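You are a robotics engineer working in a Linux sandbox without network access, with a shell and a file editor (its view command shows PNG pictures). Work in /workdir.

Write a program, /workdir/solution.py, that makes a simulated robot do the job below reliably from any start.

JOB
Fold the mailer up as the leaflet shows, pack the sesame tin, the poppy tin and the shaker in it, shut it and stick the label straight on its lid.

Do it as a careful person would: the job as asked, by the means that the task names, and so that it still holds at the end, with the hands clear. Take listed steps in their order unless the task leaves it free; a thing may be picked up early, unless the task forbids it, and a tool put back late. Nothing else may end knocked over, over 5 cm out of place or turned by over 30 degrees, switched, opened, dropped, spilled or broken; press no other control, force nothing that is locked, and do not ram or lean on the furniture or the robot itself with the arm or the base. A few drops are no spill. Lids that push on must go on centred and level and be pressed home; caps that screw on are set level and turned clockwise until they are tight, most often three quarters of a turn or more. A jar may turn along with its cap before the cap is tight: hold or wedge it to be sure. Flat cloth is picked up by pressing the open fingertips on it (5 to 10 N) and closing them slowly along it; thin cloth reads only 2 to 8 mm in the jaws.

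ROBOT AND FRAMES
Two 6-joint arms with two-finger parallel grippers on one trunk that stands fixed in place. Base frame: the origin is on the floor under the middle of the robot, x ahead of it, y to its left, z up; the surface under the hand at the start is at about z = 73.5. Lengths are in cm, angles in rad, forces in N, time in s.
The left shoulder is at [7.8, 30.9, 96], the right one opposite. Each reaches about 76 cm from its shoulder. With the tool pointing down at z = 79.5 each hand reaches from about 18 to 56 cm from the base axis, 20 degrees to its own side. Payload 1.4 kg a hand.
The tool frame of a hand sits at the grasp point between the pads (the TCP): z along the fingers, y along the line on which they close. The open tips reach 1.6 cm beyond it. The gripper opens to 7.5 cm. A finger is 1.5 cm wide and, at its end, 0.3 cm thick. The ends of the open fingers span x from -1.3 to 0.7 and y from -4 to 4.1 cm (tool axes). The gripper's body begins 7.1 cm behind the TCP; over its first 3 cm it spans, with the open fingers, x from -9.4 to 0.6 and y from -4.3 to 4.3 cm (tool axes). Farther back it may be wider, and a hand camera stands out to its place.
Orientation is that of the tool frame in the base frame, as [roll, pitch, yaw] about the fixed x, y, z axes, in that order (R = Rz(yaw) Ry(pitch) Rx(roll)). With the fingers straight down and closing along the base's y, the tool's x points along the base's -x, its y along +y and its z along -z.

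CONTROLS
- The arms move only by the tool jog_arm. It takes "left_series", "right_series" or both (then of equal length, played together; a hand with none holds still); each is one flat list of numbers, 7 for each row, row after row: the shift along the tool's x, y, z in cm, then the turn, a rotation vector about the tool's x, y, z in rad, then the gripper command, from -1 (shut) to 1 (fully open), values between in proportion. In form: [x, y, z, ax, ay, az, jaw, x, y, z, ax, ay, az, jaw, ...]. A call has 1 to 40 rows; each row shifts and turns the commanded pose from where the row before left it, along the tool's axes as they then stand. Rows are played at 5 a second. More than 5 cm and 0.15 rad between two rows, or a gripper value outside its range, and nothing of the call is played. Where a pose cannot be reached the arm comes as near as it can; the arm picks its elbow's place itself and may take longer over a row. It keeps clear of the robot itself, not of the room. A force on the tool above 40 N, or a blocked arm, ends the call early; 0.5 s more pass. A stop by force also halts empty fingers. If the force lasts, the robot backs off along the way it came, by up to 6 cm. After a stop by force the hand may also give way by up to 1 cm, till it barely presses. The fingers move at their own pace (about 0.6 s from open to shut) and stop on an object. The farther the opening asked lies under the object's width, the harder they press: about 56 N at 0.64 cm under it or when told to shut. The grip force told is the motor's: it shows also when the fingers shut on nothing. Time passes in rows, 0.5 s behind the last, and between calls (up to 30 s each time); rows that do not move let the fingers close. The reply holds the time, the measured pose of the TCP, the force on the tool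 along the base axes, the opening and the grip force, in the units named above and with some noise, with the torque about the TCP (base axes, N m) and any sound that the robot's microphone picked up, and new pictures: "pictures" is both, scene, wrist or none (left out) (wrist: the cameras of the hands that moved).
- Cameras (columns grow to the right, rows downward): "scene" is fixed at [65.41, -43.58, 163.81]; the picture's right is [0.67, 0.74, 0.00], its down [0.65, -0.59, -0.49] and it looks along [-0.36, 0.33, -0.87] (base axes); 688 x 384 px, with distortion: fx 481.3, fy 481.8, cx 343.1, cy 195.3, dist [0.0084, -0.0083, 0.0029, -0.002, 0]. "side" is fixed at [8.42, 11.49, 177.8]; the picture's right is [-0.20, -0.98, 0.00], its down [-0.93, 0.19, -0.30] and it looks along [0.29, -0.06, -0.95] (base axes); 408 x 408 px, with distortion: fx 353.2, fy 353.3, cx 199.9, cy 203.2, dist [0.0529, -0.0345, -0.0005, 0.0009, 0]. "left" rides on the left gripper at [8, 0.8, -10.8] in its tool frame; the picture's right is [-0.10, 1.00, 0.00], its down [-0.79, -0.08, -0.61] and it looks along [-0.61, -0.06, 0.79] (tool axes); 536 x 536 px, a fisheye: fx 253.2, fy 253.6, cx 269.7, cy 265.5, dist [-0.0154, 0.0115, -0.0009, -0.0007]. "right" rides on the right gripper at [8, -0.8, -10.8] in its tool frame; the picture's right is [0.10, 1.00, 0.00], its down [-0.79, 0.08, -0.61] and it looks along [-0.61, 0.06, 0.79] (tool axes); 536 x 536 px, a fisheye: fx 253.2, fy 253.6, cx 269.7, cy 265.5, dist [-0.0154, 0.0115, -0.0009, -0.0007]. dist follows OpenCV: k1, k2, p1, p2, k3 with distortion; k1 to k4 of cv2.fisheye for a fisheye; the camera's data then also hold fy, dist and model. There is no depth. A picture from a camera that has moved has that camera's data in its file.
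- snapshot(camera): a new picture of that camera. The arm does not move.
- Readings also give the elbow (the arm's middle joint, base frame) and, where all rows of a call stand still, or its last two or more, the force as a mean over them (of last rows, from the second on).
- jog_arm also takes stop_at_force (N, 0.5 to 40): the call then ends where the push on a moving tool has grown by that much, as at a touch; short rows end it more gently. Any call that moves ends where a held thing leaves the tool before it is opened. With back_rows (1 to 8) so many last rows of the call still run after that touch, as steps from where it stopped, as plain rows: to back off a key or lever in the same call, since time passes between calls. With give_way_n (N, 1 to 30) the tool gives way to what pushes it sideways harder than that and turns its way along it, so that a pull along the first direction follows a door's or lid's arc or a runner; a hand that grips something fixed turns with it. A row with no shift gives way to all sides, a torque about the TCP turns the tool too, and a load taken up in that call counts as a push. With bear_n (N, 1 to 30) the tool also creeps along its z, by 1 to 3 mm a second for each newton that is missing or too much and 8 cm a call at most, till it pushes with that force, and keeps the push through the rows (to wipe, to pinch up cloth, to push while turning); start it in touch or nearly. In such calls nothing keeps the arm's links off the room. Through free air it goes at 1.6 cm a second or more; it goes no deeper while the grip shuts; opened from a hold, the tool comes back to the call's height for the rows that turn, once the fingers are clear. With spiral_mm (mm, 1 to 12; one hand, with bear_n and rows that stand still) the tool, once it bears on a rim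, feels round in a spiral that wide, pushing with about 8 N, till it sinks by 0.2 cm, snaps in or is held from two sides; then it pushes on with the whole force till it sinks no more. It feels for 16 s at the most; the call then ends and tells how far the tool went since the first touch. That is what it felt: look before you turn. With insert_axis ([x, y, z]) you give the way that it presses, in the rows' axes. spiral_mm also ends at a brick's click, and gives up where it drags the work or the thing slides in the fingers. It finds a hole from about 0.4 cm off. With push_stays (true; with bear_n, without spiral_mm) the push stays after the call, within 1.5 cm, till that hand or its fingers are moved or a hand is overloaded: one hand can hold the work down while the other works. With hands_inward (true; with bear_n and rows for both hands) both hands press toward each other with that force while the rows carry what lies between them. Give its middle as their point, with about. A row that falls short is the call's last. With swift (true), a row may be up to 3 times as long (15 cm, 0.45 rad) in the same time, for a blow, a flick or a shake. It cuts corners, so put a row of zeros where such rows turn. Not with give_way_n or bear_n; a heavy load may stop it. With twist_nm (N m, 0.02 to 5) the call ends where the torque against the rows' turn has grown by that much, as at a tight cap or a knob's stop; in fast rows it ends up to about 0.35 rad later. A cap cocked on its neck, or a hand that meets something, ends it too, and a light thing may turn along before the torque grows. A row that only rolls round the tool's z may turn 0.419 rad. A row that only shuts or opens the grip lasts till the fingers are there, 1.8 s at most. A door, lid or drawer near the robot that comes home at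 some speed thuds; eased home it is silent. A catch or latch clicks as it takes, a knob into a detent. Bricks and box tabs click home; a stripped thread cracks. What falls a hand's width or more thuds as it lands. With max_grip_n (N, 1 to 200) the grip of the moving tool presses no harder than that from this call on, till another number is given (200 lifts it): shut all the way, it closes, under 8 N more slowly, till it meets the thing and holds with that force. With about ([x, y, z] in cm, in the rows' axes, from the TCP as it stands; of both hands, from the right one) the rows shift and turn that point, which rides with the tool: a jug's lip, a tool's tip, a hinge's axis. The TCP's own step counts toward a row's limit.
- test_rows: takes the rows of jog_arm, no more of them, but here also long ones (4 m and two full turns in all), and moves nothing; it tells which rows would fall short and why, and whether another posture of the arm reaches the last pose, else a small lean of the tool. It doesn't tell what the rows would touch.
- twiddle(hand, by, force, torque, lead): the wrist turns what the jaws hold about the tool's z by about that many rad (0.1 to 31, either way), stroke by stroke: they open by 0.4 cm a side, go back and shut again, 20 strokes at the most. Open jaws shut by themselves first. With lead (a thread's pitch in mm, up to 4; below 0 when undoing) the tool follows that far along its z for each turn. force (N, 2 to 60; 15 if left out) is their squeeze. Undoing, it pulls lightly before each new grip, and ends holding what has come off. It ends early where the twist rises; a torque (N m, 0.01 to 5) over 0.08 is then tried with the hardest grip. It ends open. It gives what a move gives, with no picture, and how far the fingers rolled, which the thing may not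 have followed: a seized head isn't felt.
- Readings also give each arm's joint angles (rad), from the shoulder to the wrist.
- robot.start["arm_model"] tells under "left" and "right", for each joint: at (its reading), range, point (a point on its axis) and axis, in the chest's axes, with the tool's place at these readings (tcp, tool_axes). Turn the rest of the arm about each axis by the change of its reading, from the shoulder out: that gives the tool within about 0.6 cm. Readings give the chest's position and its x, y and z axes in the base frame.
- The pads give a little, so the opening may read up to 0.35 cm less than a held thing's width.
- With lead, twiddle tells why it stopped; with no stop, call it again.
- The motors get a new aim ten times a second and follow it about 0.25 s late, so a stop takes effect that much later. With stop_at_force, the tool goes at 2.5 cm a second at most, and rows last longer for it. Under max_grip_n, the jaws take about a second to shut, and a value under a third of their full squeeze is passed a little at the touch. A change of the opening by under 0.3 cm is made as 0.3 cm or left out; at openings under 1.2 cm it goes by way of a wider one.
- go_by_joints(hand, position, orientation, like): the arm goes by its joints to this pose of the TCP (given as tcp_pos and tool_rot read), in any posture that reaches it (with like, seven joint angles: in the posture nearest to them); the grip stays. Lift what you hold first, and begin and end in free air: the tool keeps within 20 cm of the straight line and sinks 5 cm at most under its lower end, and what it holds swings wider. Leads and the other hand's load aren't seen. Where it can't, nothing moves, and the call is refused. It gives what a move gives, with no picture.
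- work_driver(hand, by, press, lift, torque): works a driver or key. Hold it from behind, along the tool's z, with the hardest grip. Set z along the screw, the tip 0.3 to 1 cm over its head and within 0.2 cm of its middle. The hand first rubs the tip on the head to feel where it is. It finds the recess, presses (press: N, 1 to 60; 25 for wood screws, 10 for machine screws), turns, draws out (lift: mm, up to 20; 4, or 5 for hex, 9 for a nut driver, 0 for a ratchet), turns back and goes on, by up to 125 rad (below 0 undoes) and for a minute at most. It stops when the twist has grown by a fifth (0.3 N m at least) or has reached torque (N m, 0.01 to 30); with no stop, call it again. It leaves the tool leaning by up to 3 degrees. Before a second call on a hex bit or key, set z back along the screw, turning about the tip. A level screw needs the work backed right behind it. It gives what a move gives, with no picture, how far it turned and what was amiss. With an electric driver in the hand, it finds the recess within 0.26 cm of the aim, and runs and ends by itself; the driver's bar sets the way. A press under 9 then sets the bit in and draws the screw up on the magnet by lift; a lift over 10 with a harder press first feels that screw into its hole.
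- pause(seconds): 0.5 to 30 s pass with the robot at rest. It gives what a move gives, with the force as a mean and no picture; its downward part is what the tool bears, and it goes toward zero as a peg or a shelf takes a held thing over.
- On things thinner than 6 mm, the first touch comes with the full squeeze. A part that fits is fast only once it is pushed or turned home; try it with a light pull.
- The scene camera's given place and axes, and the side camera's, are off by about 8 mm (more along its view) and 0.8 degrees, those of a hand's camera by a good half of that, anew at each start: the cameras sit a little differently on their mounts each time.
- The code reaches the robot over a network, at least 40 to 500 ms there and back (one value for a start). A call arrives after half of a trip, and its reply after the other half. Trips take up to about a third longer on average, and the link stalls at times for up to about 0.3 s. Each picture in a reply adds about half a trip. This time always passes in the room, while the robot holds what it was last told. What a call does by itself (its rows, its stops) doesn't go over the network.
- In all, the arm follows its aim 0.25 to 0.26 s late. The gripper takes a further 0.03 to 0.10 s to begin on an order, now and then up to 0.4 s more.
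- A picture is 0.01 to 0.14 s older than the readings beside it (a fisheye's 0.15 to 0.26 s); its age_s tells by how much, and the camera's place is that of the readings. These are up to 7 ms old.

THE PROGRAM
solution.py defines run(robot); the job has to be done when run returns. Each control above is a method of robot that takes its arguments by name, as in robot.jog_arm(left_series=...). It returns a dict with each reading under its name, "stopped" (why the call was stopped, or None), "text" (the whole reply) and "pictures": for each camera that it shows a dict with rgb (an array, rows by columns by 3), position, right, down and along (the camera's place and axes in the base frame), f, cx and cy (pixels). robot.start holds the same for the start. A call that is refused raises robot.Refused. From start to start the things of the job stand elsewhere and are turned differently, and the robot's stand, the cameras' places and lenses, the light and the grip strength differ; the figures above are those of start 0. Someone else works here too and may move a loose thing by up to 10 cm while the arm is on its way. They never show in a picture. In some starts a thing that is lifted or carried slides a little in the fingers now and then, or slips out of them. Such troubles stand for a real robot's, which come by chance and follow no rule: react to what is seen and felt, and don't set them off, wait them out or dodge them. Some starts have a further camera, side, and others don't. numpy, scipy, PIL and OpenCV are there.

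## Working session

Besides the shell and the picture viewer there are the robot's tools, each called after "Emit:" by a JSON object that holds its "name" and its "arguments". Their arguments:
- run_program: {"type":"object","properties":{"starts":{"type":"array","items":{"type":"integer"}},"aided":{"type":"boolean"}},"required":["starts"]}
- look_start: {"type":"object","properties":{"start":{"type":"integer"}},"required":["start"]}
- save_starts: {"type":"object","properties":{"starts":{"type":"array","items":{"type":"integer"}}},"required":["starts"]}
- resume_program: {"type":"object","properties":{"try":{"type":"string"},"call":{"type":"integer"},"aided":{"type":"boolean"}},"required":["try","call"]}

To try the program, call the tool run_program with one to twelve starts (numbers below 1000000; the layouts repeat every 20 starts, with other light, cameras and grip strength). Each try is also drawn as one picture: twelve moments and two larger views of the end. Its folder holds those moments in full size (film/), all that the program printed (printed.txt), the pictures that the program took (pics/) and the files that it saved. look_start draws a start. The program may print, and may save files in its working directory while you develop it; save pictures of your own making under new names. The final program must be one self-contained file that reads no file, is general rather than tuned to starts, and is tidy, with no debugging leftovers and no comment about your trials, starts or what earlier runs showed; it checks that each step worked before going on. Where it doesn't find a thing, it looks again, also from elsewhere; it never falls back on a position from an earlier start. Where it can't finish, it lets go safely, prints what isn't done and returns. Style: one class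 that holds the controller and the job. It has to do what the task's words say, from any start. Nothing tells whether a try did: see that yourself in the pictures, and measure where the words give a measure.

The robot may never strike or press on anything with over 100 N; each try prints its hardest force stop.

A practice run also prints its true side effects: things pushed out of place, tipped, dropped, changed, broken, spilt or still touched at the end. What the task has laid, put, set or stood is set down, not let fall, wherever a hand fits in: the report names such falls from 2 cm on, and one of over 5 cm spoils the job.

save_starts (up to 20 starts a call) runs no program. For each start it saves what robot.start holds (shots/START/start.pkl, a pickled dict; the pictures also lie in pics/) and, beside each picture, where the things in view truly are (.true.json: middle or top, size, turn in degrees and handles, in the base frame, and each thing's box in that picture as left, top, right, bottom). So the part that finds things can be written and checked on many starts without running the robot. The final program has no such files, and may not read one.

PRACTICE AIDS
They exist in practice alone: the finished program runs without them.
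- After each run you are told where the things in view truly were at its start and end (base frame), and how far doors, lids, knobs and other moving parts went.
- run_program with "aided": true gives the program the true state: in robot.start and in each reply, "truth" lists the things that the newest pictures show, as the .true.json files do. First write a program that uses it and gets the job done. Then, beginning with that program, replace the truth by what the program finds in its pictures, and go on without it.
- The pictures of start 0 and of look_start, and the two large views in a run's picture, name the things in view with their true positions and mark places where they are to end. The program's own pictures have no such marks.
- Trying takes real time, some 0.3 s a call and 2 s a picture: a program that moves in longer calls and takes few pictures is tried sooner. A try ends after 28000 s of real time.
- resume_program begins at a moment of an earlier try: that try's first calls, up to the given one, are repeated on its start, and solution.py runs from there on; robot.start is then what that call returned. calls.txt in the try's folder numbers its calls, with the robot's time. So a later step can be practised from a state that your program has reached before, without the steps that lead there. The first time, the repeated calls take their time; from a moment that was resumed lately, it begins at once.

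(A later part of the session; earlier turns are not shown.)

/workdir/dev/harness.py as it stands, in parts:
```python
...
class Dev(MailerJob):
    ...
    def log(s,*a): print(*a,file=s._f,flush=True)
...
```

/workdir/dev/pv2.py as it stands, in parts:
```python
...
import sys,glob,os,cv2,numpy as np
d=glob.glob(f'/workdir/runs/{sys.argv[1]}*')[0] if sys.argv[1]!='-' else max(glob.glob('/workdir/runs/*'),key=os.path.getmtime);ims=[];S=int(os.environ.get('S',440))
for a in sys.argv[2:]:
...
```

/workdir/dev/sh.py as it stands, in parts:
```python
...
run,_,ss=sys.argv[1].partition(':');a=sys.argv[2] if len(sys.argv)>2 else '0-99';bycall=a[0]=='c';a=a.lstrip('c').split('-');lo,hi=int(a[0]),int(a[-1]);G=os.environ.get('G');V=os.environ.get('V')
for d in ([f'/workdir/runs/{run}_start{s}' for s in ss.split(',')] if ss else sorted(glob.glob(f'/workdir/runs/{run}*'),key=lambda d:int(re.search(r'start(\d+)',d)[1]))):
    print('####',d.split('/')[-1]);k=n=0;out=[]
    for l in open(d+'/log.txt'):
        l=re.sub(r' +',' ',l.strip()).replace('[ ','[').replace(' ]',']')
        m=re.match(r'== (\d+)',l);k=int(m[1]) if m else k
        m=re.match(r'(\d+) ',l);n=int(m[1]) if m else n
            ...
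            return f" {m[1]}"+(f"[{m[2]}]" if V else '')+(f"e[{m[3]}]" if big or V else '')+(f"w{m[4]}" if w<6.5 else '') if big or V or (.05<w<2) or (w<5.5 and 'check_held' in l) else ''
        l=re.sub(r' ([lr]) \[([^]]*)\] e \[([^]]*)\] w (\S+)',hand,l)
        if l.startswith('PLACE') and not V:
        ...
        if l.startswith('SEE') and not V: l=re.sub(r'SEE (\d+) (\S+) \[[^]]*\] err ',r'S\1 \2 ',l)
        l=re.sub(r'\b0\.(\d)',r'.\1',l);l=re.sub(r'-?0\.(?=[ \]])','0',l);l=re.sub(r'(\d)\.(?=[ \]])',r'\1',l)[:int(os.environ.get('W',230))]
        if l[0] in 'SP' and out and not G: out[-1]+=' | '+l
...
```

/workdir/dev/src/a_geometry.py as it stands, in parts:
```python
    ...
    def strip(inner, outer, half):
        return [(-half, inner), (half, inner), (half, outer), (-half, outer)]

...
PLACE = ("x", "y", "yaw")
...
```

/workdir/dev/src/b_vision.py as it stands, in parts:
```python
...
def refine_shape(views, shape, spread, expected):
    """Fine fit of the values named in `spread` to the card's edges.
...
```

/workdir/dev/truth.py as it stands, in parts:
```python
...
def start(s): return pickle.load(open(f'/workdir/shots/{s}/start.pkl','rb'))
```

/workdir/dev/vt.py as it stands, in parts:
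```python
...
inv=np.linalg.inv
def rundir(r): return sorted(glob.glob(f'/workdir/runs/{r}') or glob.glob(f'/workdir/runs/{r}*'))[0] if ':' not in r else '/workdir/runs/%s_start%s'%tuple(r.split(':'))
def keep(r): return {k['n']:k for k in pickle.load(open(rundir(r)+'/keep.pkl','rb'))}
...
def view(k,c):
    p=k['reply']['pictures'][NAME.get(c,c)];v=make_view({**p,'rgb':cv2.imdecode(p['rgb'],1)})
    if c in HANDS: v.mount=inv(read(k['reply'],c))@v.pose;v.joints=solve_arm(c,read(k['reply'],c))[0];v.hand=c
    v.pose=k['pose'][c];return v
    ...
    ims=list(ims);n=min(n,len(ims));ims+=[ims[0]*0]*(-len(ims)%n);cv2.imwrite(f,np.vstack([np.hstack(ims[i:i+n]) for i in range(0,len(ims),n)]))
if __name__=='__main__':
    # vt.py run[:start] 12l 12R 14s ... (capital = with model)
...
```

```bash
cd /workdir/dev; cat > tab.py <<'E'
"""tab.py RUN step tagregex n keys : one line a start, first n calls with that tag"""
import sys,re,glob
run,step,tag,n,keys=sys.argv[1:6];keys=keys.split(',')
for d in sorted(sum([glob.glob(f'/workdir/runs/{r}*') for r in run.split(',')],[]),key=lambda d:int(re.search(r'start(\d+)',d)[1])):
    k=0;T={};out=[];err=''
    for l in open(d+'/log.txt'):
        l=re.sub(r' +',' ',l.strip()).replace('[ ','[').replace(' ]',']');m=re.match(r'== (\d+)',l);k=int(m[1]) if m else k
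        if l.startswith('SEE') and ' err ' in l and not out and k<=int(step): err=re.search(r'err (\[.*?\])',l)[1]
        if not re.match(r'\d+ ',l): continue
        T.update(re.findall(r' (\w+)=(\S+)',l))
        if k==int(step) and re.match(r'\d+ ('+tag+')',l) and len(out)<int(n):
            H={m[0]:m for m in re.findall(r' ([lr]) \[([^]]*)\] e \[([^]]*)\] w (\S+)',l)}
            out.append(('' if out else l.split()[0]+': ')+' '.join((f'[{H[q][2]}]{H[q][3]}' if q in H else '') if q in 'lr' else T.get(q,'0') for q in keys)+' C'*l.count('click')+(' STOP' if 'stopped' in l else ''))
    if out: print(re.sub(r'(\d)\.(?=[ \]])',r'\1',re.sub(r'-?\b0\.(?=[ \]])','0',re.sub(r'\b0\.(\d)',r'.\1',re.search(r'start(\d+)',d)[1]+' '+err+' '+' | '.join(out)))))
E
python3 tab.py 062 9 roll_side 3 l,LWT,LIW; python3 tab.py 062 10 roll_side 3 r,RWT,RIW; python3 tab.py 061,062 13 'shut|act' 4 r,L,TF
```

```text
1 [-.2 -.2 .1] 81: [-.3 -.1 .3]4.8 78 7 | [.7 -.2 .6].8 70 111 | [-.2 -.2 -.6]1.0 84 96 C C
2 [.1 -.2 .7] 75: [0 -.2 -.1]4.9 83 8 | [.9 -.3 .6].9 70 110 | [-.2 -.3 -.6]1.0 84 97 C C
4 [-.2 -.3 0] 72: [0 -.2 .1]4.8 81 8 | [.9 -.2 .7].8 70 110 | [-.2 -.2 -.5].9 84 96 C C
6 [-.3 .1 -.6] 76: [.1 -.1 .4]4.8 70 7 | [1.1 -.1 .9].8 70 111 | [-.1 -.2 -.7]1.0 84 96 C C
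9 [.2 1 1.1] 82: [.2 -.2 .3]4.8 78 8 | [1 -.2 .8].9 71 109 | [-.2 -.5 -.6]1.0 84 96 C C
10 [-.3 .7 .4] 78: [.1 -.1 .6]4.8 81 6 | [1 -.3 1.1].9 70 110 | [-.3 -.2 -.5].9 84 97 C C
11 [-.2 -.5 -1.1] 81: [.2 -.3 .5]4.8 64 12 | [1.2 -.1 .9].8 58 121 | [-.4 -.2 -.7]1.0 58 121
14 [-1.4 .5 1] 82: [-.1 -.1 0]4.8 79 18 | [.7 -.2 .4].8 71 109 | [-.4 -.4 -.5].9 84 97 C C
15 [-.1 1.6 1.8] 82: [0 -.2 .2]4.8 81 8 | [.8 -.2 .7].8 70 110 | [-.4 -.2 -.5].9 84 97 C C
17 [-.7 .1 0] 74: [.2 .1 .5]4.8 78 7 | [1.1 0 .9].8 70 110 | [-.2 .2 -.5]1.0 85 96 C C
18 [-.4 .2 .1] 75: [-.1 -.1 .2]4.8 81 7 | [.7 0 .8].9 71 109 | [-.3 -.2 -.5]1.0 85 96 C C
19 [-.7 .1 .2] 80: [.1 -.1 .2]4.8 84 7 | [1 -.1 .7].8 71 109 | [.1 -.2 -.3].9 83 97 C C
1 [-.2 -.2 -.1] 92: [.2 .2 .1]4.8 89 8 | [.6 .3 1.1].9 75 105 | [1 .6 .5].9 89 92 C C STOP
2 [.2 -.3 .6] 86: [.6 .3 .9]4.8 66 6 | [1.2 .7 1.3]1.5 78 90 | [2.3 1.2 1]1.8 78 90 STOP
4 [0 -.2 -.3] 83: [.1 0 .4]4.8 82 7 | [.8 .2 1.1].8 68 112 | [-.1 .2 -.4].9 86 95 C C
6 [0 0 -.5] 87: [.2 0 .6]4.6 81 7 | [.9 .2 1.3].8 69 111 | [.9 .3 .5].9 84 96 C C STOP
9 [.4 .9 1.7] 90: [.4 .5 .5]4.8 72 8 | [1 .4 1.3].9 69 111 | [-.2 .1 -.4]1.0 85 95 C C
10 [0 .6 1.3] 86: [.2 .2 .3]4.8 76 7 | [.7 .1 .9].8 70 110 | [.7 .2 0].9 85 95 C C STOP
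14 [-1.3 .3 .3] 93: [.4 .4 .4]4.8 84 7 | [.8 .5 1.2].8 69 111 | [.9 .8 .3].9 86 95 C C STOP
15 [.1 1.4 2.7] 90: [.1 .4 .8]4.8 56 7 | [.6 .7 .9]1.4 74 95 | [.7 .4 0]1.8 76 95
17 [-.5 .1 0] 82: [.3 .3 .3]4.8 86 7 | [.8 .5 .8].8 76 105 | [.1 .4 -.4].9 86 94 C C
18 [-.4 .1 .7] 86: [.2 .2 .3]4.8 77 7 | [.8 .4 .9].9 71 109 | [.8 .4 0].9 85 96 C C STOP
19 [-.6 -.1 .5] 91: [.1 .3 .2]4.8 79 7 | [.7 .3 1.1].9 69 111 | [.7 .5 0].9 86 95 C C STOP
4 [-.2 -.4 -.6] 120: [-.3 -.2 -.2]6.5 51 76 | [1 -1.3 -.8]5.9 34 106 | [2.7 -1.2 1.4]4.8 34 112 | [.3 -.4 .2]6.5 27 58
9 [.2 .9 1.1] 127: [-.2 -.1 -.5]6.6 51 78 | [.1 -.6 -.4]6.0 51 116 | [.6 -.9 .4]4.0 68 116 | [.4 -.2 .1]6.5 92 88
16 [-.7 .1 .3] 136: [.1 .2 0]6.6 50 78 | [.1 -.5 -.4]6.0 52 116 | [.8 -.6 .7]4.8 64 116 | [.4 .2 .2]6.5 92 88
17 [-.7 .2 -.1] 119: [-.3 -.2 -.4]6.5 54 79 | [-.2 -1.2 -1]5.9 59 116 | [.5 -1.4 0]4.8 70 116 | [.1 .1 .1]6.5 92 88
```

```bash
cd /workdir/dev; cat > t8.py <<'E'
from vt import *
from multiprocessing import Pool
np.set_printoptions(precision=1)
def one(d):
    K=keep(d.split('/')[-1]);E={1:[],-1:[],'scene':[]};D=[]
    for n,k in K.items():
        if 'fit' in k and 'M' in k['fresh'] and k['tr']['M'][3]<1 and n<125 and (n>25 or n==11):
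            e={}
            for c in E:
                f=refine_shape([view(k,c)],k['fit'],dict(x=2.5,y=2.5,yaw=8),k['fit'])
                if f.points>60 and f.share>.8: e[c]=np.array([f.shape[q] for q in PLACE])-k['tr']['M'][:3];E[c].append(e[c])
            if 1 in e and -1 in e: D.append(e[1]-e[-1])
    return ' '.join(map(str,[d.split('start')[-1],*[np.median(E[c],0) for c in E],'L-R rms',np.sqrt(np.mean(np.square(D),0)),'max',abs(np.array(D)).max(0)]))
if __name__=='__main__':
    for r in Pool(2).map(one,sorted(glob.glob(f'/workdir/runs/{sys.argv[1]}*'))): print(re.sub(r' +',' ',r).replace('[ ','[').replace(' ]',']'))
E
OMP_NUM_THREADS=1 python3 t8.py 062 2>/dev/null; G='CAL' ./sh.py 062:9,14,15
```

```text
1 [-0.3 0. -0.2] [-0.3 0. -0.4] [-0.4 -0. -0.4] L-R rms [0.2 0.2 0.4] max [0.4 0.4 1.]
10 [-0.1 0.8 1.] [0. 0.6 0.8] [-0.2 0.6 1.] L-R rms [0.2 0.2 0.6] max [0.5 0.5 1.1]
11 [-0.4 -0.5 -1.5] [-0.4 -0.4 -1.3] [-0.4 -0.4 -1.5] L-R rms [0.2 0.1 0.3] max [0.3 0.3 0.5]
14 [-1.5 0.5 0.8] [-1.4 0.4 0.7] [-1.4 0.5 1.] L-R rms [0.2 0.2 0.4] max [0.4 0.5 1.1]
15 [0.1 1.5 2.1] [0.1 1.2 2.3] [0.1 1.4 2.3] L-R rms [0.2 0.4 0.4] max [1. 0.7 0.9]
17 [-0.7 0.2 0.2] [-0.6 0.1 0.] [-0.7 0.2 0.2] L-R rms [0.2 0.3 0.4] max [0.5 0.7 1.4]
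18 [-0.5 0.3 0.5] [-0.4 0.1 0.4] [-0.4 0.4 0.7] L-R rms [0.2 0.2 0.3] max [0.4 0.6 1.]
19 [-0.8 0.2 0.7] [-0.6 -0. 0.5] [-0.7 0.1 0.7] L-R rms [0.1 0.3 0.4] max [0.3 0.4 0.9]
2 [0.1 -0.1 0.3] [0.2 -0.3 0.1] [-0.1 -0.3 0.7] L-R rms [0.2 0.3 0.3] max [0.4 0.5 0.9]
4 [-0.2 -0.2 -0.7] [-0.2 -0.2 -0.7] [-0.2 -0.2 -0.7] L-R rms [0.2 0.2 0.4] max [0.4 0.3 1.3]
6 [-0.2 0.1 -0.3] [-0.2 0.1 -0.2] [-0.3 0.2 -0.2] L-R rms [0.2 0.2 0.4] max [0.6 0.8 1.1]
9 [0.3 0.9 1.6] [0.4 0.9 1.7] [0.2 0.9 1.6] L-R rms [0.2 0.3 0.4] max [0.4 0.5 1.1]
#### 062_start9
(10) CAL [-1.9 -.4 -.1 .4 -1 -1.8 0 0 .1 .5 .3 .4 -.3 0 .1 .1 .2 0] [1.1 -1 -.2 -2.9 -1.5 2.2 0 0 0 .2 .2 .4 -.3 .1 .2 0 .1 0]
#### 062_start14
(10) CAL [-1 -.5 0 2.9 -1.6 -7.7 0 0 .2 .6 0 .4 -.3 .7 .7 -.4 -.1 0] [.9 -1.3 1.1 1.2 1.3 6.2 0 0 .1 .3 .1 .4 .1 0 -.2 0 .3 0]
#### 062_start15
(10) CAL [-1.4 -.6 .1 1.2 2.9 -.8 0 0 .1 .5 .2 .4 -.4 0 .3 0 .1 0] [2.1 -.7 0 -4.7 -.8 1.5 0 0 0 .2 .5 .4 0 -.4 -.3 .4 -.1 0]
```

```bash
cd /workdir/dev; wc -l src/*.py; cat src/a_geometry.py src/d_control.py
```

```text
  264 src/a_geometry.py
  145 src/b_vision.py
  150 src/c_finders.py
  446 src/d_control.py
  797 src/e_job.py
 1802 total
"""Fold a mailer, pack two tins and a shaker in it, shut it and label it.

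Lengths are in cm, forces in N and angles in degrees, except for joint angles (rad).
Moves are written in the mailer's frame: the origin is on the table under the middle of its
base, u points from the front wall to the back wall, v to the left and z up.
"""
import re
from contextlib import suppress
from functools import partial
from types import SimpleNamespace

import cv2
import numpy as np
from scipy.optimize import least_squares
from scipy.spatial import cKDTree
from scipy.spatial.transform import Rotation

X, Y, Z = np.eye(3)
LEFT, RIGHT = 1, -1
HANDS = (LEFT, RIGHT)
NAME = {LEFT: "left", RIGHT: "right"}
TABLE = 73.5
ATTEMPTS = 5


# ---------------------------------------------------------------- rigid motions

def sin(angle):
    return np.sin(np.radians(angle))


def cos(angle):
    return np.cos(np.radians(angle))


def bearing(vector):
    return np.degrees(np.arctan2(vector[1], vector[0]))


def spin(axis, radians):
    """Rotation matrices about coordinate axis 0, 1 or 2."""
    matrix = np.zeros(np.shape(radians) + (3, 3))
    i, j = (axis + 1) % 3, (axis + 2) % 3
    matrix[..., axis, axis] = 1
    matrix[..., i, i] = matrix[..., j, j] = np.cos(radians)
    matrix[..., j, i] = np.sin(radians)
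    matrix[..., i, j] = -matrix[..., j, i]
    return matrix


def rx(angle):
    return spin(0, np.radians(angle))


def ry(angle):
    return spin(1, np.radians(angle))


def rz(angle):
    return spin(2, np.radians(angle))


def pose(position=(0, 0, 0), rotation=np.eye(3)):
    matrix = np.zeros(np.shape(position)[:-1] + (4, 4))
    matrix[..., :3, :3], matrix[..., :3, 3], matrix[..., 3, 3] = rotation, position, 1
    return matrix


def on_table(x, y, yaw=0):
    return pose([x, y, TABLE], rz(yaw))


def apply(frame, points):
    """Carry many points by one frame, or one point by many frames."""
    return (frame[..., :3, :3] @ np.asarray(points, float)[..., None])[..., 0] + frame[..., :3, 3]


def rotvec(rotation):
    return Rotation.from_matrix(rotation).as_rotvec()


def blend(first, second, share, point=np.zeros(3)):
    """The pose between two others for which `point` travels on a straight line."""
    turn = rotvec(first[:3, :3].T @ second[:3, :3])
    rotation = first[:3, :3] @ Rotation.from_rotvec(share * turn).as_matrix()
    place = (1 - share) * apply(first, point) + share * apply(second, point)
    return pose(place - rotation @ point, rotation)


def aim(heading=0, pitch=0, lean=0):
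    """A tool orientation. All zero: fingers down, jaws across u, camera on the robot's side."""
    return rz(heading) @ rx(lean) @ ry(-pitch) @ np.diag([-1., 1, -1])


# ---------------------------------------------------------------- the arms

TIP = np.array([0, 0, 1.6])
WRIST_TO_TCP = np.array([4.4, 0, 16.63])
FLANGE = np.array([[0, 0, 1.], [0, 1, 0], [-1, 0, 0]])
UPPER_ARM, FOREARM, WRIST_LINK = np.array([0, 0, 26.4]), np.array([24.5, 0, 6]), 7.4
JOINT_RANGE = np.array([[-2.583, -1.535, .035, -1.535, .035, -2.059],
                        [3.019, 2.059, 3.054, 1.535, 3.106, 2.059]])
STIFFNESS = np.array([80, 80, 80, 10, 10, 10.])       # N m per rad of the joint servos
FLEX = np.array([.1, 0, .03, .1, .12, .1])            # unread give, as a share of the servos'
STICTION = np.array([4, 11, 10, 8, 5, 4]) * 1e-3      # lag of a joint behind its command
# What is calibrated in an arm: joint offsets, bending per N m of gravity, camera shift and turn.
ERROR_MEAN = np.r_[np.zeros(6), 0, .02, .16, .4, .7, .4, np.zeros(6)]
ERROR_SPREAD = np.r_[.5, .5, .8, 1, 2, 5, .001, .05, .1, .3, .4, .4, [.5] * 3, [.3] * 3]


def shoulder(hand):
    return np.array([6, 30 * hand, 96.])


def links(hand, joints):
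    """Origins and orientations of the six links of an arm, and the tool's pose."""
    q = np.moveaxis(joints, -1, 0)
    turns = [spin(2, -hand * q[0])]
    for axis, angle in ((1, q[1]), (1, q[2] - np.pi / 2), (1, q[3]),
                        (2, hand * (q[4] - np.pi / 2)), (0, -hand * q[5])):
        turns.append(turns[-1] @ spin(axis, angle))
    origins = [shoulder(hand) + turns[0] @ np.zeros(3)]
    for turn, link in zip(turns, (2 * X, UPPER_ARM, FOREARM, WRIST_LINK * X, np.zeros(3))):
        origins.append(origins[-1] + turn @ link)
    tool = turns[5] @ FLANGE
    return origins, turns, pose(origins[5] + tool @ WRIST_TO_TCP, tool)


def forward(hand, joints):
    return links(hand, joints)[2]


def solve_arm(hand, tool):
    """Joint angles for tool poses, and how far (rad) they stay inside the arm's limits."""
    x, y, z = np.moveaxis(apply(tool, -WRIST_TO_TCP) - shoulder(hand), -1, 0)
    swing = np.arctan2(y, x)
    wrist = spin(2, -swing) @ tool[..., :3, :3] @ FLANGE.T
    pitch = np.arctan2(-wrist[..., 2, 0], wrist[..., 0, 0])
    out, up = np.hypot(x, y) - 2 - WRIST_LINK * np.cos(pitch), z + WRIST_LINK * np.sin(pitch)
    upper, fore, span = UPPER_ARM[2], np.linalg.norm(FOREARM), np.hypot(out, up)
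    bend = np.arccos(np.clip((span ** 2 - upper ** 2 - fore ** 2) / (2 * upper * fore), -1, 1))
    lift = np.arctan2(out, up) - np.arctan2(fore * np.sin(bend), upper + fore * np.cos(bend))
    elbow = bend + np.arctan2(FOREARM[2], FOREARM[0])
    joints = np.stack([-hand * swing, lift, elbow, pitch - lift - elbow + np.pi / 2,
                       hand * np.arcsin(np.clip(wrist[..., 1, 0], -1, 1)) + np.pi / 2,
                       hand * np.arctan2(wrist[..., 1, 2], wrist[..., 1, 1])], -1)
    room = np.minimum(joints - JOINT_RANGE[0], JOINT_RANGE[1] - joints).min(-1)
    return joints, np.minimum(room, (upper + fore - span) / 10)


def torques(hand, origins, turns, point, force):
    """Joint torques (N m) of a force that acts at a point."""
    axes = (-hand * Z, Y, Y, Y, hand * Z, -hand * X)
    return np.stack([np.sum(np.cross(point - origin, force) * (turn @ axis), -1) / 100
                     for origin, turn, axis in zip(origins, turns, axes)], -1)


def gravity(hand, joints):
    """Joint torques of the arm's own weight."""
    at, turns, _ = links(hand, joints)
    masses = ((1.24, (at[1] + at[2]) / 2), (.85, (at[2] + at[3]) / 2),
              (.46, at[4] + turns[3] @ (3.95 * Z)), (.35, at[4] + turns[4] @ (3.5 * X)),
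              (.6, at[4] + turns[5] @ (7.6 * X)))
    return sum(torques(hand, at, turns, centre, -9.81 * mass * Z) * (np.arange(6) <= link)
               for link, (mass, centre) in enumerate(masses, 1))


def joint_error(hand, joints, errors):
    """How far the joints truly stand from their readings."""
    return np.radians(errors[:6] + errors[6:12] * gravity(hand, joints))


def camera_mount(nominal, errors):
    """The camera's true pose in the tool's frame."""
    turn = Rotation.from_rotvec(errors[15:], degrees=True).as_matrix()
    return pose(nominal[:3, 3] + errors[12:15], turn @ nominal[:3, :3])


# ---------------------------------------------------------------- the mailer

CARD = .28                          # thickness
DEPTH, WIDTH = 5.65, 10.83          # half sizes of the base
EAR, WING = 10.48, 9.73             # v of the ears' and the wings' creases
WALL, LID = 5.8, 11.                # lengths of the walls and of the lid
BOX_TOP = WALL + CARD


def draw_blank():
    """The flat blank as {panel: (parent, point on its crease, axis that folds it up, outline)}."""
    def mirrored(half):
        return half + [(u, -v) for u, v in half[::-1]]

    def strip(inner, outer, half):
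        return [(-half, inner), (half, inner), (half, outer), (-half, outer)]

    ear = [(5.9, EAR), (11.2, EAR), (11.15, 13.4), (9.75, 15.8), (6.1, 15.8)]
    panels = {
        "base": (None, (0, 0), Z, mirrored([(-DEPTH, WIDTH), (DEPTH, WIDTH)])),
        "front": ("base", (-DEPTH, 0), Y,
                  mirrored([(-DEPTH, EAR), (-11.4, EAR), (-11.4, 1.1), (-10.5, .5)])),
        "back": ("base", (DEPTH, 0), -Y, mirrored([(DEPTH, EAR), (11.45, EAR)])),
        "lid": ("back", (11.45, 0), -Y, mirrored([(11.45, WING), (22.45, WING)])),
        "flap": ("lid", (22.45, 0), -Y,
                 mirrored([(22.45, 9.32), (26.2, 9.2), (27.4, 8.6), (27.86, 7.4)])),
    }
    for side in HANDS:
        for name, parent, crease, outline in (
                ("front ear", "front", EAR, [(-u, v) for u, v in ear]),
                ("back ear", "back", EAR, ear),
                ("outer", "base", WIDTH, strip(WIDTH, 16.62, 5.8)),
                ("top", ("outer", side), 16.62, strip(16.62, 17.32, 5.4)),
                ("inner", ("top", side), 17.32,
                 [(v, u) for u, v in mirrored([(17.32, 5.35), (23, 5.15), (23, 4.1), (23.3, 3.9),
                                               (23.3, 2.1), (23, 1.9)])]),
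                ("wing", "lid", WING,
                 [(11.7, WING), (13, 12.3), (16.4, 14.7), (20.1, 14.7), (21.75, WING)])):
            panels[name, side] = (parent, (0, side * crease), side * X,
                                  [(u, side * v) for u, v in outline])
    return panels


def sample_outlines(panels, step=.7):
    """Points along all outlines: their place, direction, panel, and whether they are corners."""
    samples = []
    for index, (_, _, _, outline) in enumerate(panels.values()):
        corners = np.c_[outline, np.zeros(len(outline))]
        for start, end in zip(corners, np.roll(corners, -1, 0)):
            length = np.linalg.norm(end - start)
            samples += [(start + share * (end - start), (end - start) / length, index, share == 0)
                        for share in np.linspace(0, 1, int(length / step) + 1, endpoint=False)]
    return map(np.array, zip(*samples))


PANELS = draw_blank()
RIM, RIM_DIRECTION, RIM_PANEL, RIM_CORNER = sample_outlines(PANELS)
RIM_STARTS = np.flatnonzero(np.diff(RIM_PANEL)) + 1
PLACE = ("x", "y", "yaw")
# A mailer's shape is a dict of its pose and the angle of each panel's crease. "tilt" lifts the
# base about the back crease and leaves the back wall as it stands.
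FLAT = dict.fromkeys(PLACE + ("z", "roll", "tilt") + tuple(PANELS)[1:], 0.)


def panel_frames(shape):
    """For each panel, the motion that takes it from the flat blank's mid-plane into the room."""
    frames = {"base": pose([shape["x"], shape["y"], TABLE + CARD / 2 + shape["z"]], rz(shape["yaw"]))
              @ pose(DEPTH * X, ry(shape["tilt"]) @ rx(shape["roll"])) @ pose(-DEPTH * X)}
    for name, (parent, (u, v), axis, _) in PANELS.items():
        if parent:
            angle = shape[name] + shape["tilt"] * (name == "back")
            turn = cv2.Rodrigues(axis * np.radians(angle))[0]
            frames[name] = frames[parent] @ pose([u, v, 0] - turn @ [u, v, 0], turn)
    return np.array(list(frames.values()))


def rim_points(shape, eye=None):
    """The outline points in the room; with an eye, on the faces that it sees."""
    frames = panel_frames(shape)
    if eye is not None:
        normals = frames[:, :3, 2]
        facing = np.sign(np.sum((eye - frames[:, :3, 3]) * normals, 1, keepdims=True))
        frames[:, :3, 3] += CARD / 2 * facing * normals
    return apply(frames[RIM_PANEL], RIM)


def finger(width, side=1):
    """The tip of one finger in the tool's frame, with the jaws open by `width`."""
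    return np.array([0, side * width / 2, TIP[2]])


def hinge(point, rotation):
    """The motion that turns about a point."""
    return pose(point - rotation @ point, rotation)


class MailerJob:
    """Controller and job. Steps are written for the left side; `self.side` mirrors them."""

    def __init__(self, robot):
        self.robot = robot
        self.reply = robot.start
        self.errors = dict.fromkeys(HANDS, ERROR_MEAN)
        self.command = {hand: self.reading(hand) for hand in HANDS}
        self.lag, self.trims = dict.fromkeys(HANDS, np.zeros(6)), 0
        self.goal, self.moves = {}, []
        self.rest_goals()
        self.side, self.frame = 1, on_table(0, 0)
        self.rehearsal = None
        self.attempt = 0
        self.shape, self.loose = dict(FLAT), {}
        self.clicks = 0
        self.scene_pose = None
        self.views = {}
        self.goods, self.label, self.leaflet, self.table = {}, None, None, None

    # ------------------------------------------------------------ readings

    def reading(self, hand):
        rotation = Rotation.from_euler("xyz", self.reply[NAME[hand] + "_tool_rot"])
        return pose(self.reply[NAME[hand] + "_tcp_pos"], rotation.as_matrix())

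    def true_pose(self, hand):
        """Where a tool truly is: its reading, with the arm's errors and its give under load."""
        joints = solve_arm(hand, self.reading(hand))[0]
        strain = solve_arm(hand, self.command[hand])[0] - joints
        give = FLEX * (strain - np.clip(strain, -STICTION, STICTION))
        return forward(hand, joints + joint_error(hand, joints, self.errors[hand]) - give)

    def opening(self, hand):
        return self.reply[NAME[hand * self.side] + "_width"]

    def angle(self, panel):
        return self.shape[panel if panel in self.shape else (panel, self.side)]

    def require(self, condition, trouble):
        if not condition and self.rehearsal is None:
            raise RuntimeError(trouble)

    # ------------------------------------------------------------ moving

    def rest_goals(self):
        """Drop all queued moves and take the hands' present poses as their goals."""
        for hand in HANDS:
            width = self.reply[NAME[hand] + "_width"]
            if self.reply[NAME[hand] + "_grasp_force"] > 3:
                width = max(0, width - 1.5)
            self.goal[hand] = SimpleNamespace(tool=self.true_pose(hand), width=width,
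                                              force=np.zeros(3), contact=TIP, speed=3)
        self.reached, self.moves = dict(self.goal), []

    def to(self, hand, point=None, rotation=None, width=None, force=(0, 0, 0), contact=None,
           speed=3, together=False):
        """Queue a move that brings the tool's `contact` point to `point`, pushing with `force`.

        What is left out stays as it was, but for the force. The speed is in cm per row.
        """
        hand *= self.side
        last, mirror = self.goal[hand], np.diag([1., self.side, 1])
        axes = self.frame[:3, :3] @ mirror
        contact = last.contact if contact is None else mirror @ contact
        rotation = last.tool[:3, :3] if rotation is None else axes @ rotation @ mirror
        point = apply(last.tool, contact) if point is None else axes @ point + self.frame[:3, 3]
        self.goal[hand] = SimpleNamespace(
            tool=pose(point - rotation @ contact, rotation), force=axes @ force, contact=contact,
            width=last.width if width is None else width, speed=speed)
        if not together:
            self.moves.append({})
        self.moves[-1][hand] = self.goal[hand]

    def both(self, *arguments, **options):
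        """Queue a move of the left hand and its mirror image for the right one."""
< truncated lines 358-430 >
...eturn
        rows = self.take_rows()
        while rows:
            batch, before = rows[:40], dict(self.command)
            try:
                self.send({hand: self.encode(hand, [row[hand] for row in batch]) for hand in batch[0]},
                          pictures=pictures if len(rows) <= 40 else "none", **options)
            except self.robot.Refused as refusal:
                self.command = before
                self.rest_goals()
                raise RuntimeError(f"a move was refused: {refusal}") from None
            text, done = self.reply["text"], len(batch)
            if "left the tool" in text:
                # Card that yields in the jaws is reported like this; the move goes on.
                done = max(1, min(len(rows), int(re.search(r"in row (\d+)", text)[1])) - 1)
                self.command = {hand: self.reading(hand) for hand in HANDS}
                rows = [{**self.goal, **row} for row in rows]
            elif self.reply["stopped"] or "out of reach" in text:
                trouble = self.reply["stopped"] or "a pose was out of reach"
                self.regain_command()
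                raise RuntimeError(trouble)
            rows = rows[done:]

    def regain_command(self):
        """Learn the commanded poses anew: a stop sets them to the measured ones."""
        for hand in HANDS * 3:
            if not self.reply["stopped"]:
                jaw = min(1, self.reached[hand].width / 3.75 - 1)
                rows = np.array([[0, 0, step, 0, 0, 0, jaw] for step in (-.5, -.5, -.5, .5, .5, .5)])
                self.send({hand: rows}, stop_at_force=.5)
        self.command, self.trims = {hand: self.reading(hand) for hand in HANDS}, 1
        self.rest_goals()

    def trim_command(self):
        """With both hands in free air, refine the commanded poses, which the robot doesn't tell."""
        self.trims += 1
        if self.trims <= 12:
            for hand in HANDS:
                settled = forward(hand, solve_arm(hand, self.reading(hand))[0] + .7 * self.lag[hand])
                self.command[hand] = blend(self.command[hand], settled, 1 / (self.trims + 1))

    def let_go(self):
        """Stop pushing, open the jaws and draw both hands back along their fingers and up."""
        self.rest_goals()
        side, frame, self.side, self.frame = self.side, self.frame, 1, np.eye(4)
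        for hand in HANDS:
            self.to(hand, width=min(7.5, self.opening(hand) + 2), together=hand == RIGHT)
        self.wait(3)
        for hand in HANDS:
            point = apply(self.goal[hand].tool, -4 * Z)
            self.to(hand, [max(point[0], 27), point[1], min(point[2], TABLE + 24)])
        self.side, self.frame = side, frame
        with suppress(RuntimeError):
            self.play(max_grip_n=200)

    # ------------------------------------------------------------ looking

    def photograph(self):
        """Finish the queued moves and take pictures with both hands and the scene camera."""
        self.moves.append(dict(self.goal))
        self.wait(2)
        self.play(pictures="both")
        if self.rehearsal is not None:
            return
        self.views = {}
        for name, picture in self.reply["pictures"].items():
            if name in NAME.values():
                hand = LEFT if name == "left" else RIGHT
                view = self.views[hand] = make_view(picture)
                view.mount = np.linalg.solve(self.reading(hand), view.pose)
                view.pose = self.true_pose(hand) @ camera_mount(view.mount, self.errors[hand])
            elif name == "scene":
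                view = self.views[name] = make_view(picture)
                view.pose = view.pose if self.scene_pose is None else self.scene_pose

    def place(self):
        return np.array([self.shape[key] for key in PLACE])

    def set_place(self, place):
        self.shape = {**self.shape, **dict(zip(PLACE, place))}
        self.frame = on_table(*place)

    def stand_back(self, height=14):
        """Queue the move to where both hands see the whole mailer."""
        x, y, _ = self.place()
        self.frame = on_table(np.clip(x - 3, 33, 42), np.clip(y, -6, 16))
        self.both([0, 20, height], aim(0, np.interp(x, [30, 42], [-3, 20])), 7, contact=TIP)
        self.set_place(self.place())

    def keep_away(self, hand, v=24, **options):
        """Queue the move that takes an idle hand out of the mailer's way."""
        self.to(hand, [-2, v * hand, 15], aim(-self.shape["yaw"] * self.side, 5), 7, contact=TIP, **options)

    def search_blank(self, views):
        """The flat blank's shape, with no idea of its place beforehand."""
        spread = dict(x=4, y=4, yaw=12)
        fits = []
        for y in (-12, 0, 12):
            for yaw in (-35, 0, 35):
                guess = search_shape(views, {**FLAT, "x": 32, "y": y, "yaw": yaw}, spread)
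                fits.append((coverage(views, guess), guess))
        return max(fits, key=lambda fit: fit[0])[1]

    def fit_loosely(self, view, shape):
        """Fit the flat blank in all six degrees of freedom, for a camera that isn't calibrated."""
        guess = search_shape([view], shape, dict(x=1.5, y=1.5, yaw=5))
        fit = refine_shape([view], guess, dict(x=3, y=3, yaw=8, z=1, roll=2, tilt=2), shape)
        return fit.shape if fit.points > 60 and fit.share > .75 else None

    def survey(self):
        """Look at the table from many poses; calibrate the arms on the blank; find all things."""
        self.set_place((32, 0, 0))
        self.stand_back(17)
        self.photograph()
        shape = self.search_blank([self.views[hand] for hand in HANDS])
        self.frame = on_table(np.clip(shape["x"], 32, 34.5), np.clip(shape["y"], -3, 3))
        shots, views = [], []
        for point, heading, pitch, lean in (
                ((0, 13, 12), 0, -22, 0), ((3, 13, 13), 0, 5, -35), ((9, 15, 14), 0, 32, 0),
                ((9, 14, 13), 80, -30, 0), ((14, 25, 14), 0, 12, 0), ((3, 24, 15), -20, 0, 15),
                ((6, 13, 13), -90, 0, 0), ((3, 13, 12), -90, 32, 0), ((1, 20, 15), 0, 0, 0)):
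            self.both(point, aim(heading, pitch, lean), 7)
            self.photograph()
            self.trim_command()
            for hand in HANDS:
                view = self.views[hand]
                views.append(view)
                seen = self.fit_loosely(view, shape)
                joints = solve_arm(hand, self.reading(hand))[0]
                view.hand, view.joints = hand, joints
                if seen:
                    index = match_outline(view, seen, 3)[0]
                    index = index[np.linspace(0, len(index) - 1, 16).astype(int)]
                    shots.append(SimpleNamespace(
                        hand=hand, joints=joints, load=gravity(hand, joints), mount=view.mount,
                        view=view, points=RIM[index] + CARD * Z,
                        pixels=project(view, rim_points(seen, view.pose[:3, 3])[index])))
        self.require(all(sum(shot.hand == hand for shot in shots) >= 5 for hand in HANDS),
                     "the blank wasn't seen well enough")
        errors, place, misfit = calibrate(shots, shape)
        self.require(np.percentile(misfit, 80) < 2.5, "the pictures of the blank disagree")
        self.errors = errors
        self.set_place(place)
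        self.rest_goals()
        for view in views:
            error = errors[view.hand]
            bent = view.joints + joint_error(view.hand, view.joints, error)
            view.pose = forward(view.hand, bent) @ camera_mount(view.mount, error)
        scene = self.views["scene"]
        seen = self.fit_loosely(scene, self.shape)
        if seen:
            self.scene_pose = panel_frames(self.shape)[0] @ np.linalg.solve(panel_frames(seen)[0], scene.pose)
        self.table = map_table(views)
        self.leaflet = find_leaflet(self.table)
        self.find_goods([view for view in views if view.hand == LEFT], GOODS)
        self.find_feeder([view for view in views if view.hand == RIGHT])
        self.require(len(self.goods) == len(GOODS) and self.label is not None, "not all things were found")

    def find_goods(self, views, names):
        """Update the places of containers on the table; give the names of those that were seen."""
        seen = []
        for name in names:
            score, x, y = max(find_container(view, name, (16, 82, -30, 64)) for view in views)
            if score > .62:
                self.goods[name] = np.array([x, y])
                seen.append(name)
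        return seen

    def find_feeder(self, views):
        """Update the place of the label on its feeder; tell whether it was seen."""
        found = [find_label(view, (16, 76, -58, 10), FEEDER[1, 2]) for view in views]
        found = [label for label in found if label]
        if found:
            self.label = np.array(min(found)[1:])
        return bool(found)

    def measure(self, spread, guesses=({},)):
        """Fit the mailer's place and the creases named in `spread` to the newest pictures."""
        views = [view for name, view in self.views.items() if name in HANDS or self.scene_pose is not None]
        spread = {"x": 2.5, "y": 2.5, "yaw": 8, **spread}
        fits = []
        for guess in guesses:
            expected = {**self.shape, **guess}
            for start in (expected, search_shape(views, expected, spread)):
                fit = refine_shape(views, start, spread, expected)
                fits.append((coverage(views, fit.shape) - 30 * len(fits), fit))
        return max(fits, key=lambda fit: fit[0])[1]

    def confirm(self, follow=False):
        """Check that the mailer lies where it was; with `follow`, take up its small shifts."""
        self.photograph()
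        if self.rehearsal is None:
            fit = self.measure({})
            place = np.array([fit.shape[key] for key in PLACE])
            moved = np.linalg.norm((place - self.place()) * [1, 1, .15])
            if fit.points > 60 and fit.share > .6:
                if follow or moved > 1.5:
                    self.set_place(place)
                self.require(moved < (3 if follow else 1.5), "the mailer has moved")

    def look(self, changed=None, likely=True):
        """Stand back and measure the mailer. `changed` holds crease angles that are hoped for."""
        changed = changed or {}
        spread = {**self.loose, **dict.fromkeys(changed, 15)}
        self.loose = dict.fromkeys(spread, 4)
        halfway = {key: (self.shape[key] + angle) / 2 for key, angle in changed.items()}
        guesses = [changed, halfway, {}][::1 if likely else -1] if changed else [{}]
        for height in (14, 18, 16):
            self.stand_back(height)
            if not self.guarded("stand back", self.photograph):
                continue
            self.trim_command()
            fit = self.measure(spread, guesses)
            if fit.points > 80 and fit.share > .7:
                self.shape = fit.shape
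                self.set_place(self.place())
                self.find_goods([self.views[LEFT]], list(self.goods))
                return
            x, y, yaw = self.place()
            guesses = [{**guess, "x": x + dx, "y": y + dy, "yaw": yaw + turn} for guess in guesses[:3]
                       for dx, dy, turn in ((0, 0, 0), (0, 0, 30), (0, 0, -30), (7, 0, 0), (-7, 0, 0))]
        raise RuntimeError("the mailer wasn't recognised")

    # ------------------------------------------------------------ planning

    def rehearse(self, action, *arguments):
        """Go through an action in thought; give the hands' goals and the card's outlines."""
        saved = dict(self.goal), dict(self.reached), self.moves, dict(self.shape), self.frame, self.side
        script = self.rehearsal = SimpleNamespace(rows=[], card=[], frame=self.frame)
        self.moves = []
        self.stand_back()
        self.reached, self.moves, self.frame = dict(self.goal), [], script.frame
        action(*arguments)
        self.play()
        self.goal, self.reached, self.moves, self.shape, self.frame, self.side = saved
        self.rehearsal = None
        return script

    def note_card(self, motion=np.eye(4)):
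        """In a rehearsal, record where the card is by now."""
        if self.rehearsal is not None:
            self.rehearsal.card.append(apply(motion, rim_points(self.shape)[::3]))

    def margins(self, script, shift=np.eye(4)):
        """What a rehearsed action, shifted, has to spare (cm) toward each limit; and its sweep."""
        balls = [(apply(shift, np.concatenate(script.card)), 0.)]
        spare = []
        for hand in HANDS:
            goals = [row[hand] for row in script.rows if hand in row]
            if goals:
                joints, commands, room = self.joint_commands(hand, goals, shift)
                widths = np.array([goal.width for goal in goals])
                balls.append(arm_balls(hand, joints, widths))
                centres, radii = arm_balls(hand, commands, widths)
                room = np.minimum(room, solve_arm(hand, forward(hand, commands))[1])
                spare += [15 * room.min(), min((box_distance(centres, box) - radii).min() for box in TRUNK)]
        to_feeder = np.linalg.inv(on_table(*self.label))
        to_board = np.linalg.inv(self.leaflet @ pose(rotation=ry(LEAFLET_LEAN)))
        board = np.array([[0, -LEAFLET_HALF, -20], [30, LEAFLET_HALF, 30]])
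        for centres, radii in balls:
            spare += [(box_distance(apply(to_feeder, centres), FEEDER) - radii).min() - .5,
                      (box_distance(apply(to_board, centres), board) - radii).min() + .5]
        return np.array(spare), balls

    def crowding(self, script, shift=np.eye(4)):
        """Zero if a rehearsed action has 2 cm to spare everywhere, else the more the tighter it is."""
        return np.sum(np.maximum(2 - self.margins(script, shift)[0], 0) ** 2)

    def best_place(self, script, usual):
        """The place near the usual one where the mailer leaves most room for an action."""
        def cost(place):
            shift = on_table(*place) @ np.linalg.inv(script.frame)
            edge = apply(on_table(*place), [[[-DEPTH - 1, v, 0] for v in (-WIDTH, WIDTH)]])
            return (self.crowding(script, shift) + .004 * np.sum(((place - usual) * [1, .7, .4]) ** 2)
                    + 2 * (1 - is_bare(self.table, edge).max()))

        best = np.array(usual, float)
        lowest = cost(best)
        steps = [sign * np.array(step) for sign in (1, -1)
                 for step in ((1, 0, 0), (0, 1, 0), (0, 0, 3), (0, 1, 3), (0, 1, -3), (1, 1, 0), (1, -1, 0))]
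        for stride in (4, 2, 1, .5):
            while True:
                value, index = min((cost(best + stride * step), index) for index, step in enumerate(steps))
                if value > lowest - .01:
                    break
                best, lowest = best + stride * steps[index], value
        return lowest, self.place() if cost(self.place()) < lowest + 1 else best
```

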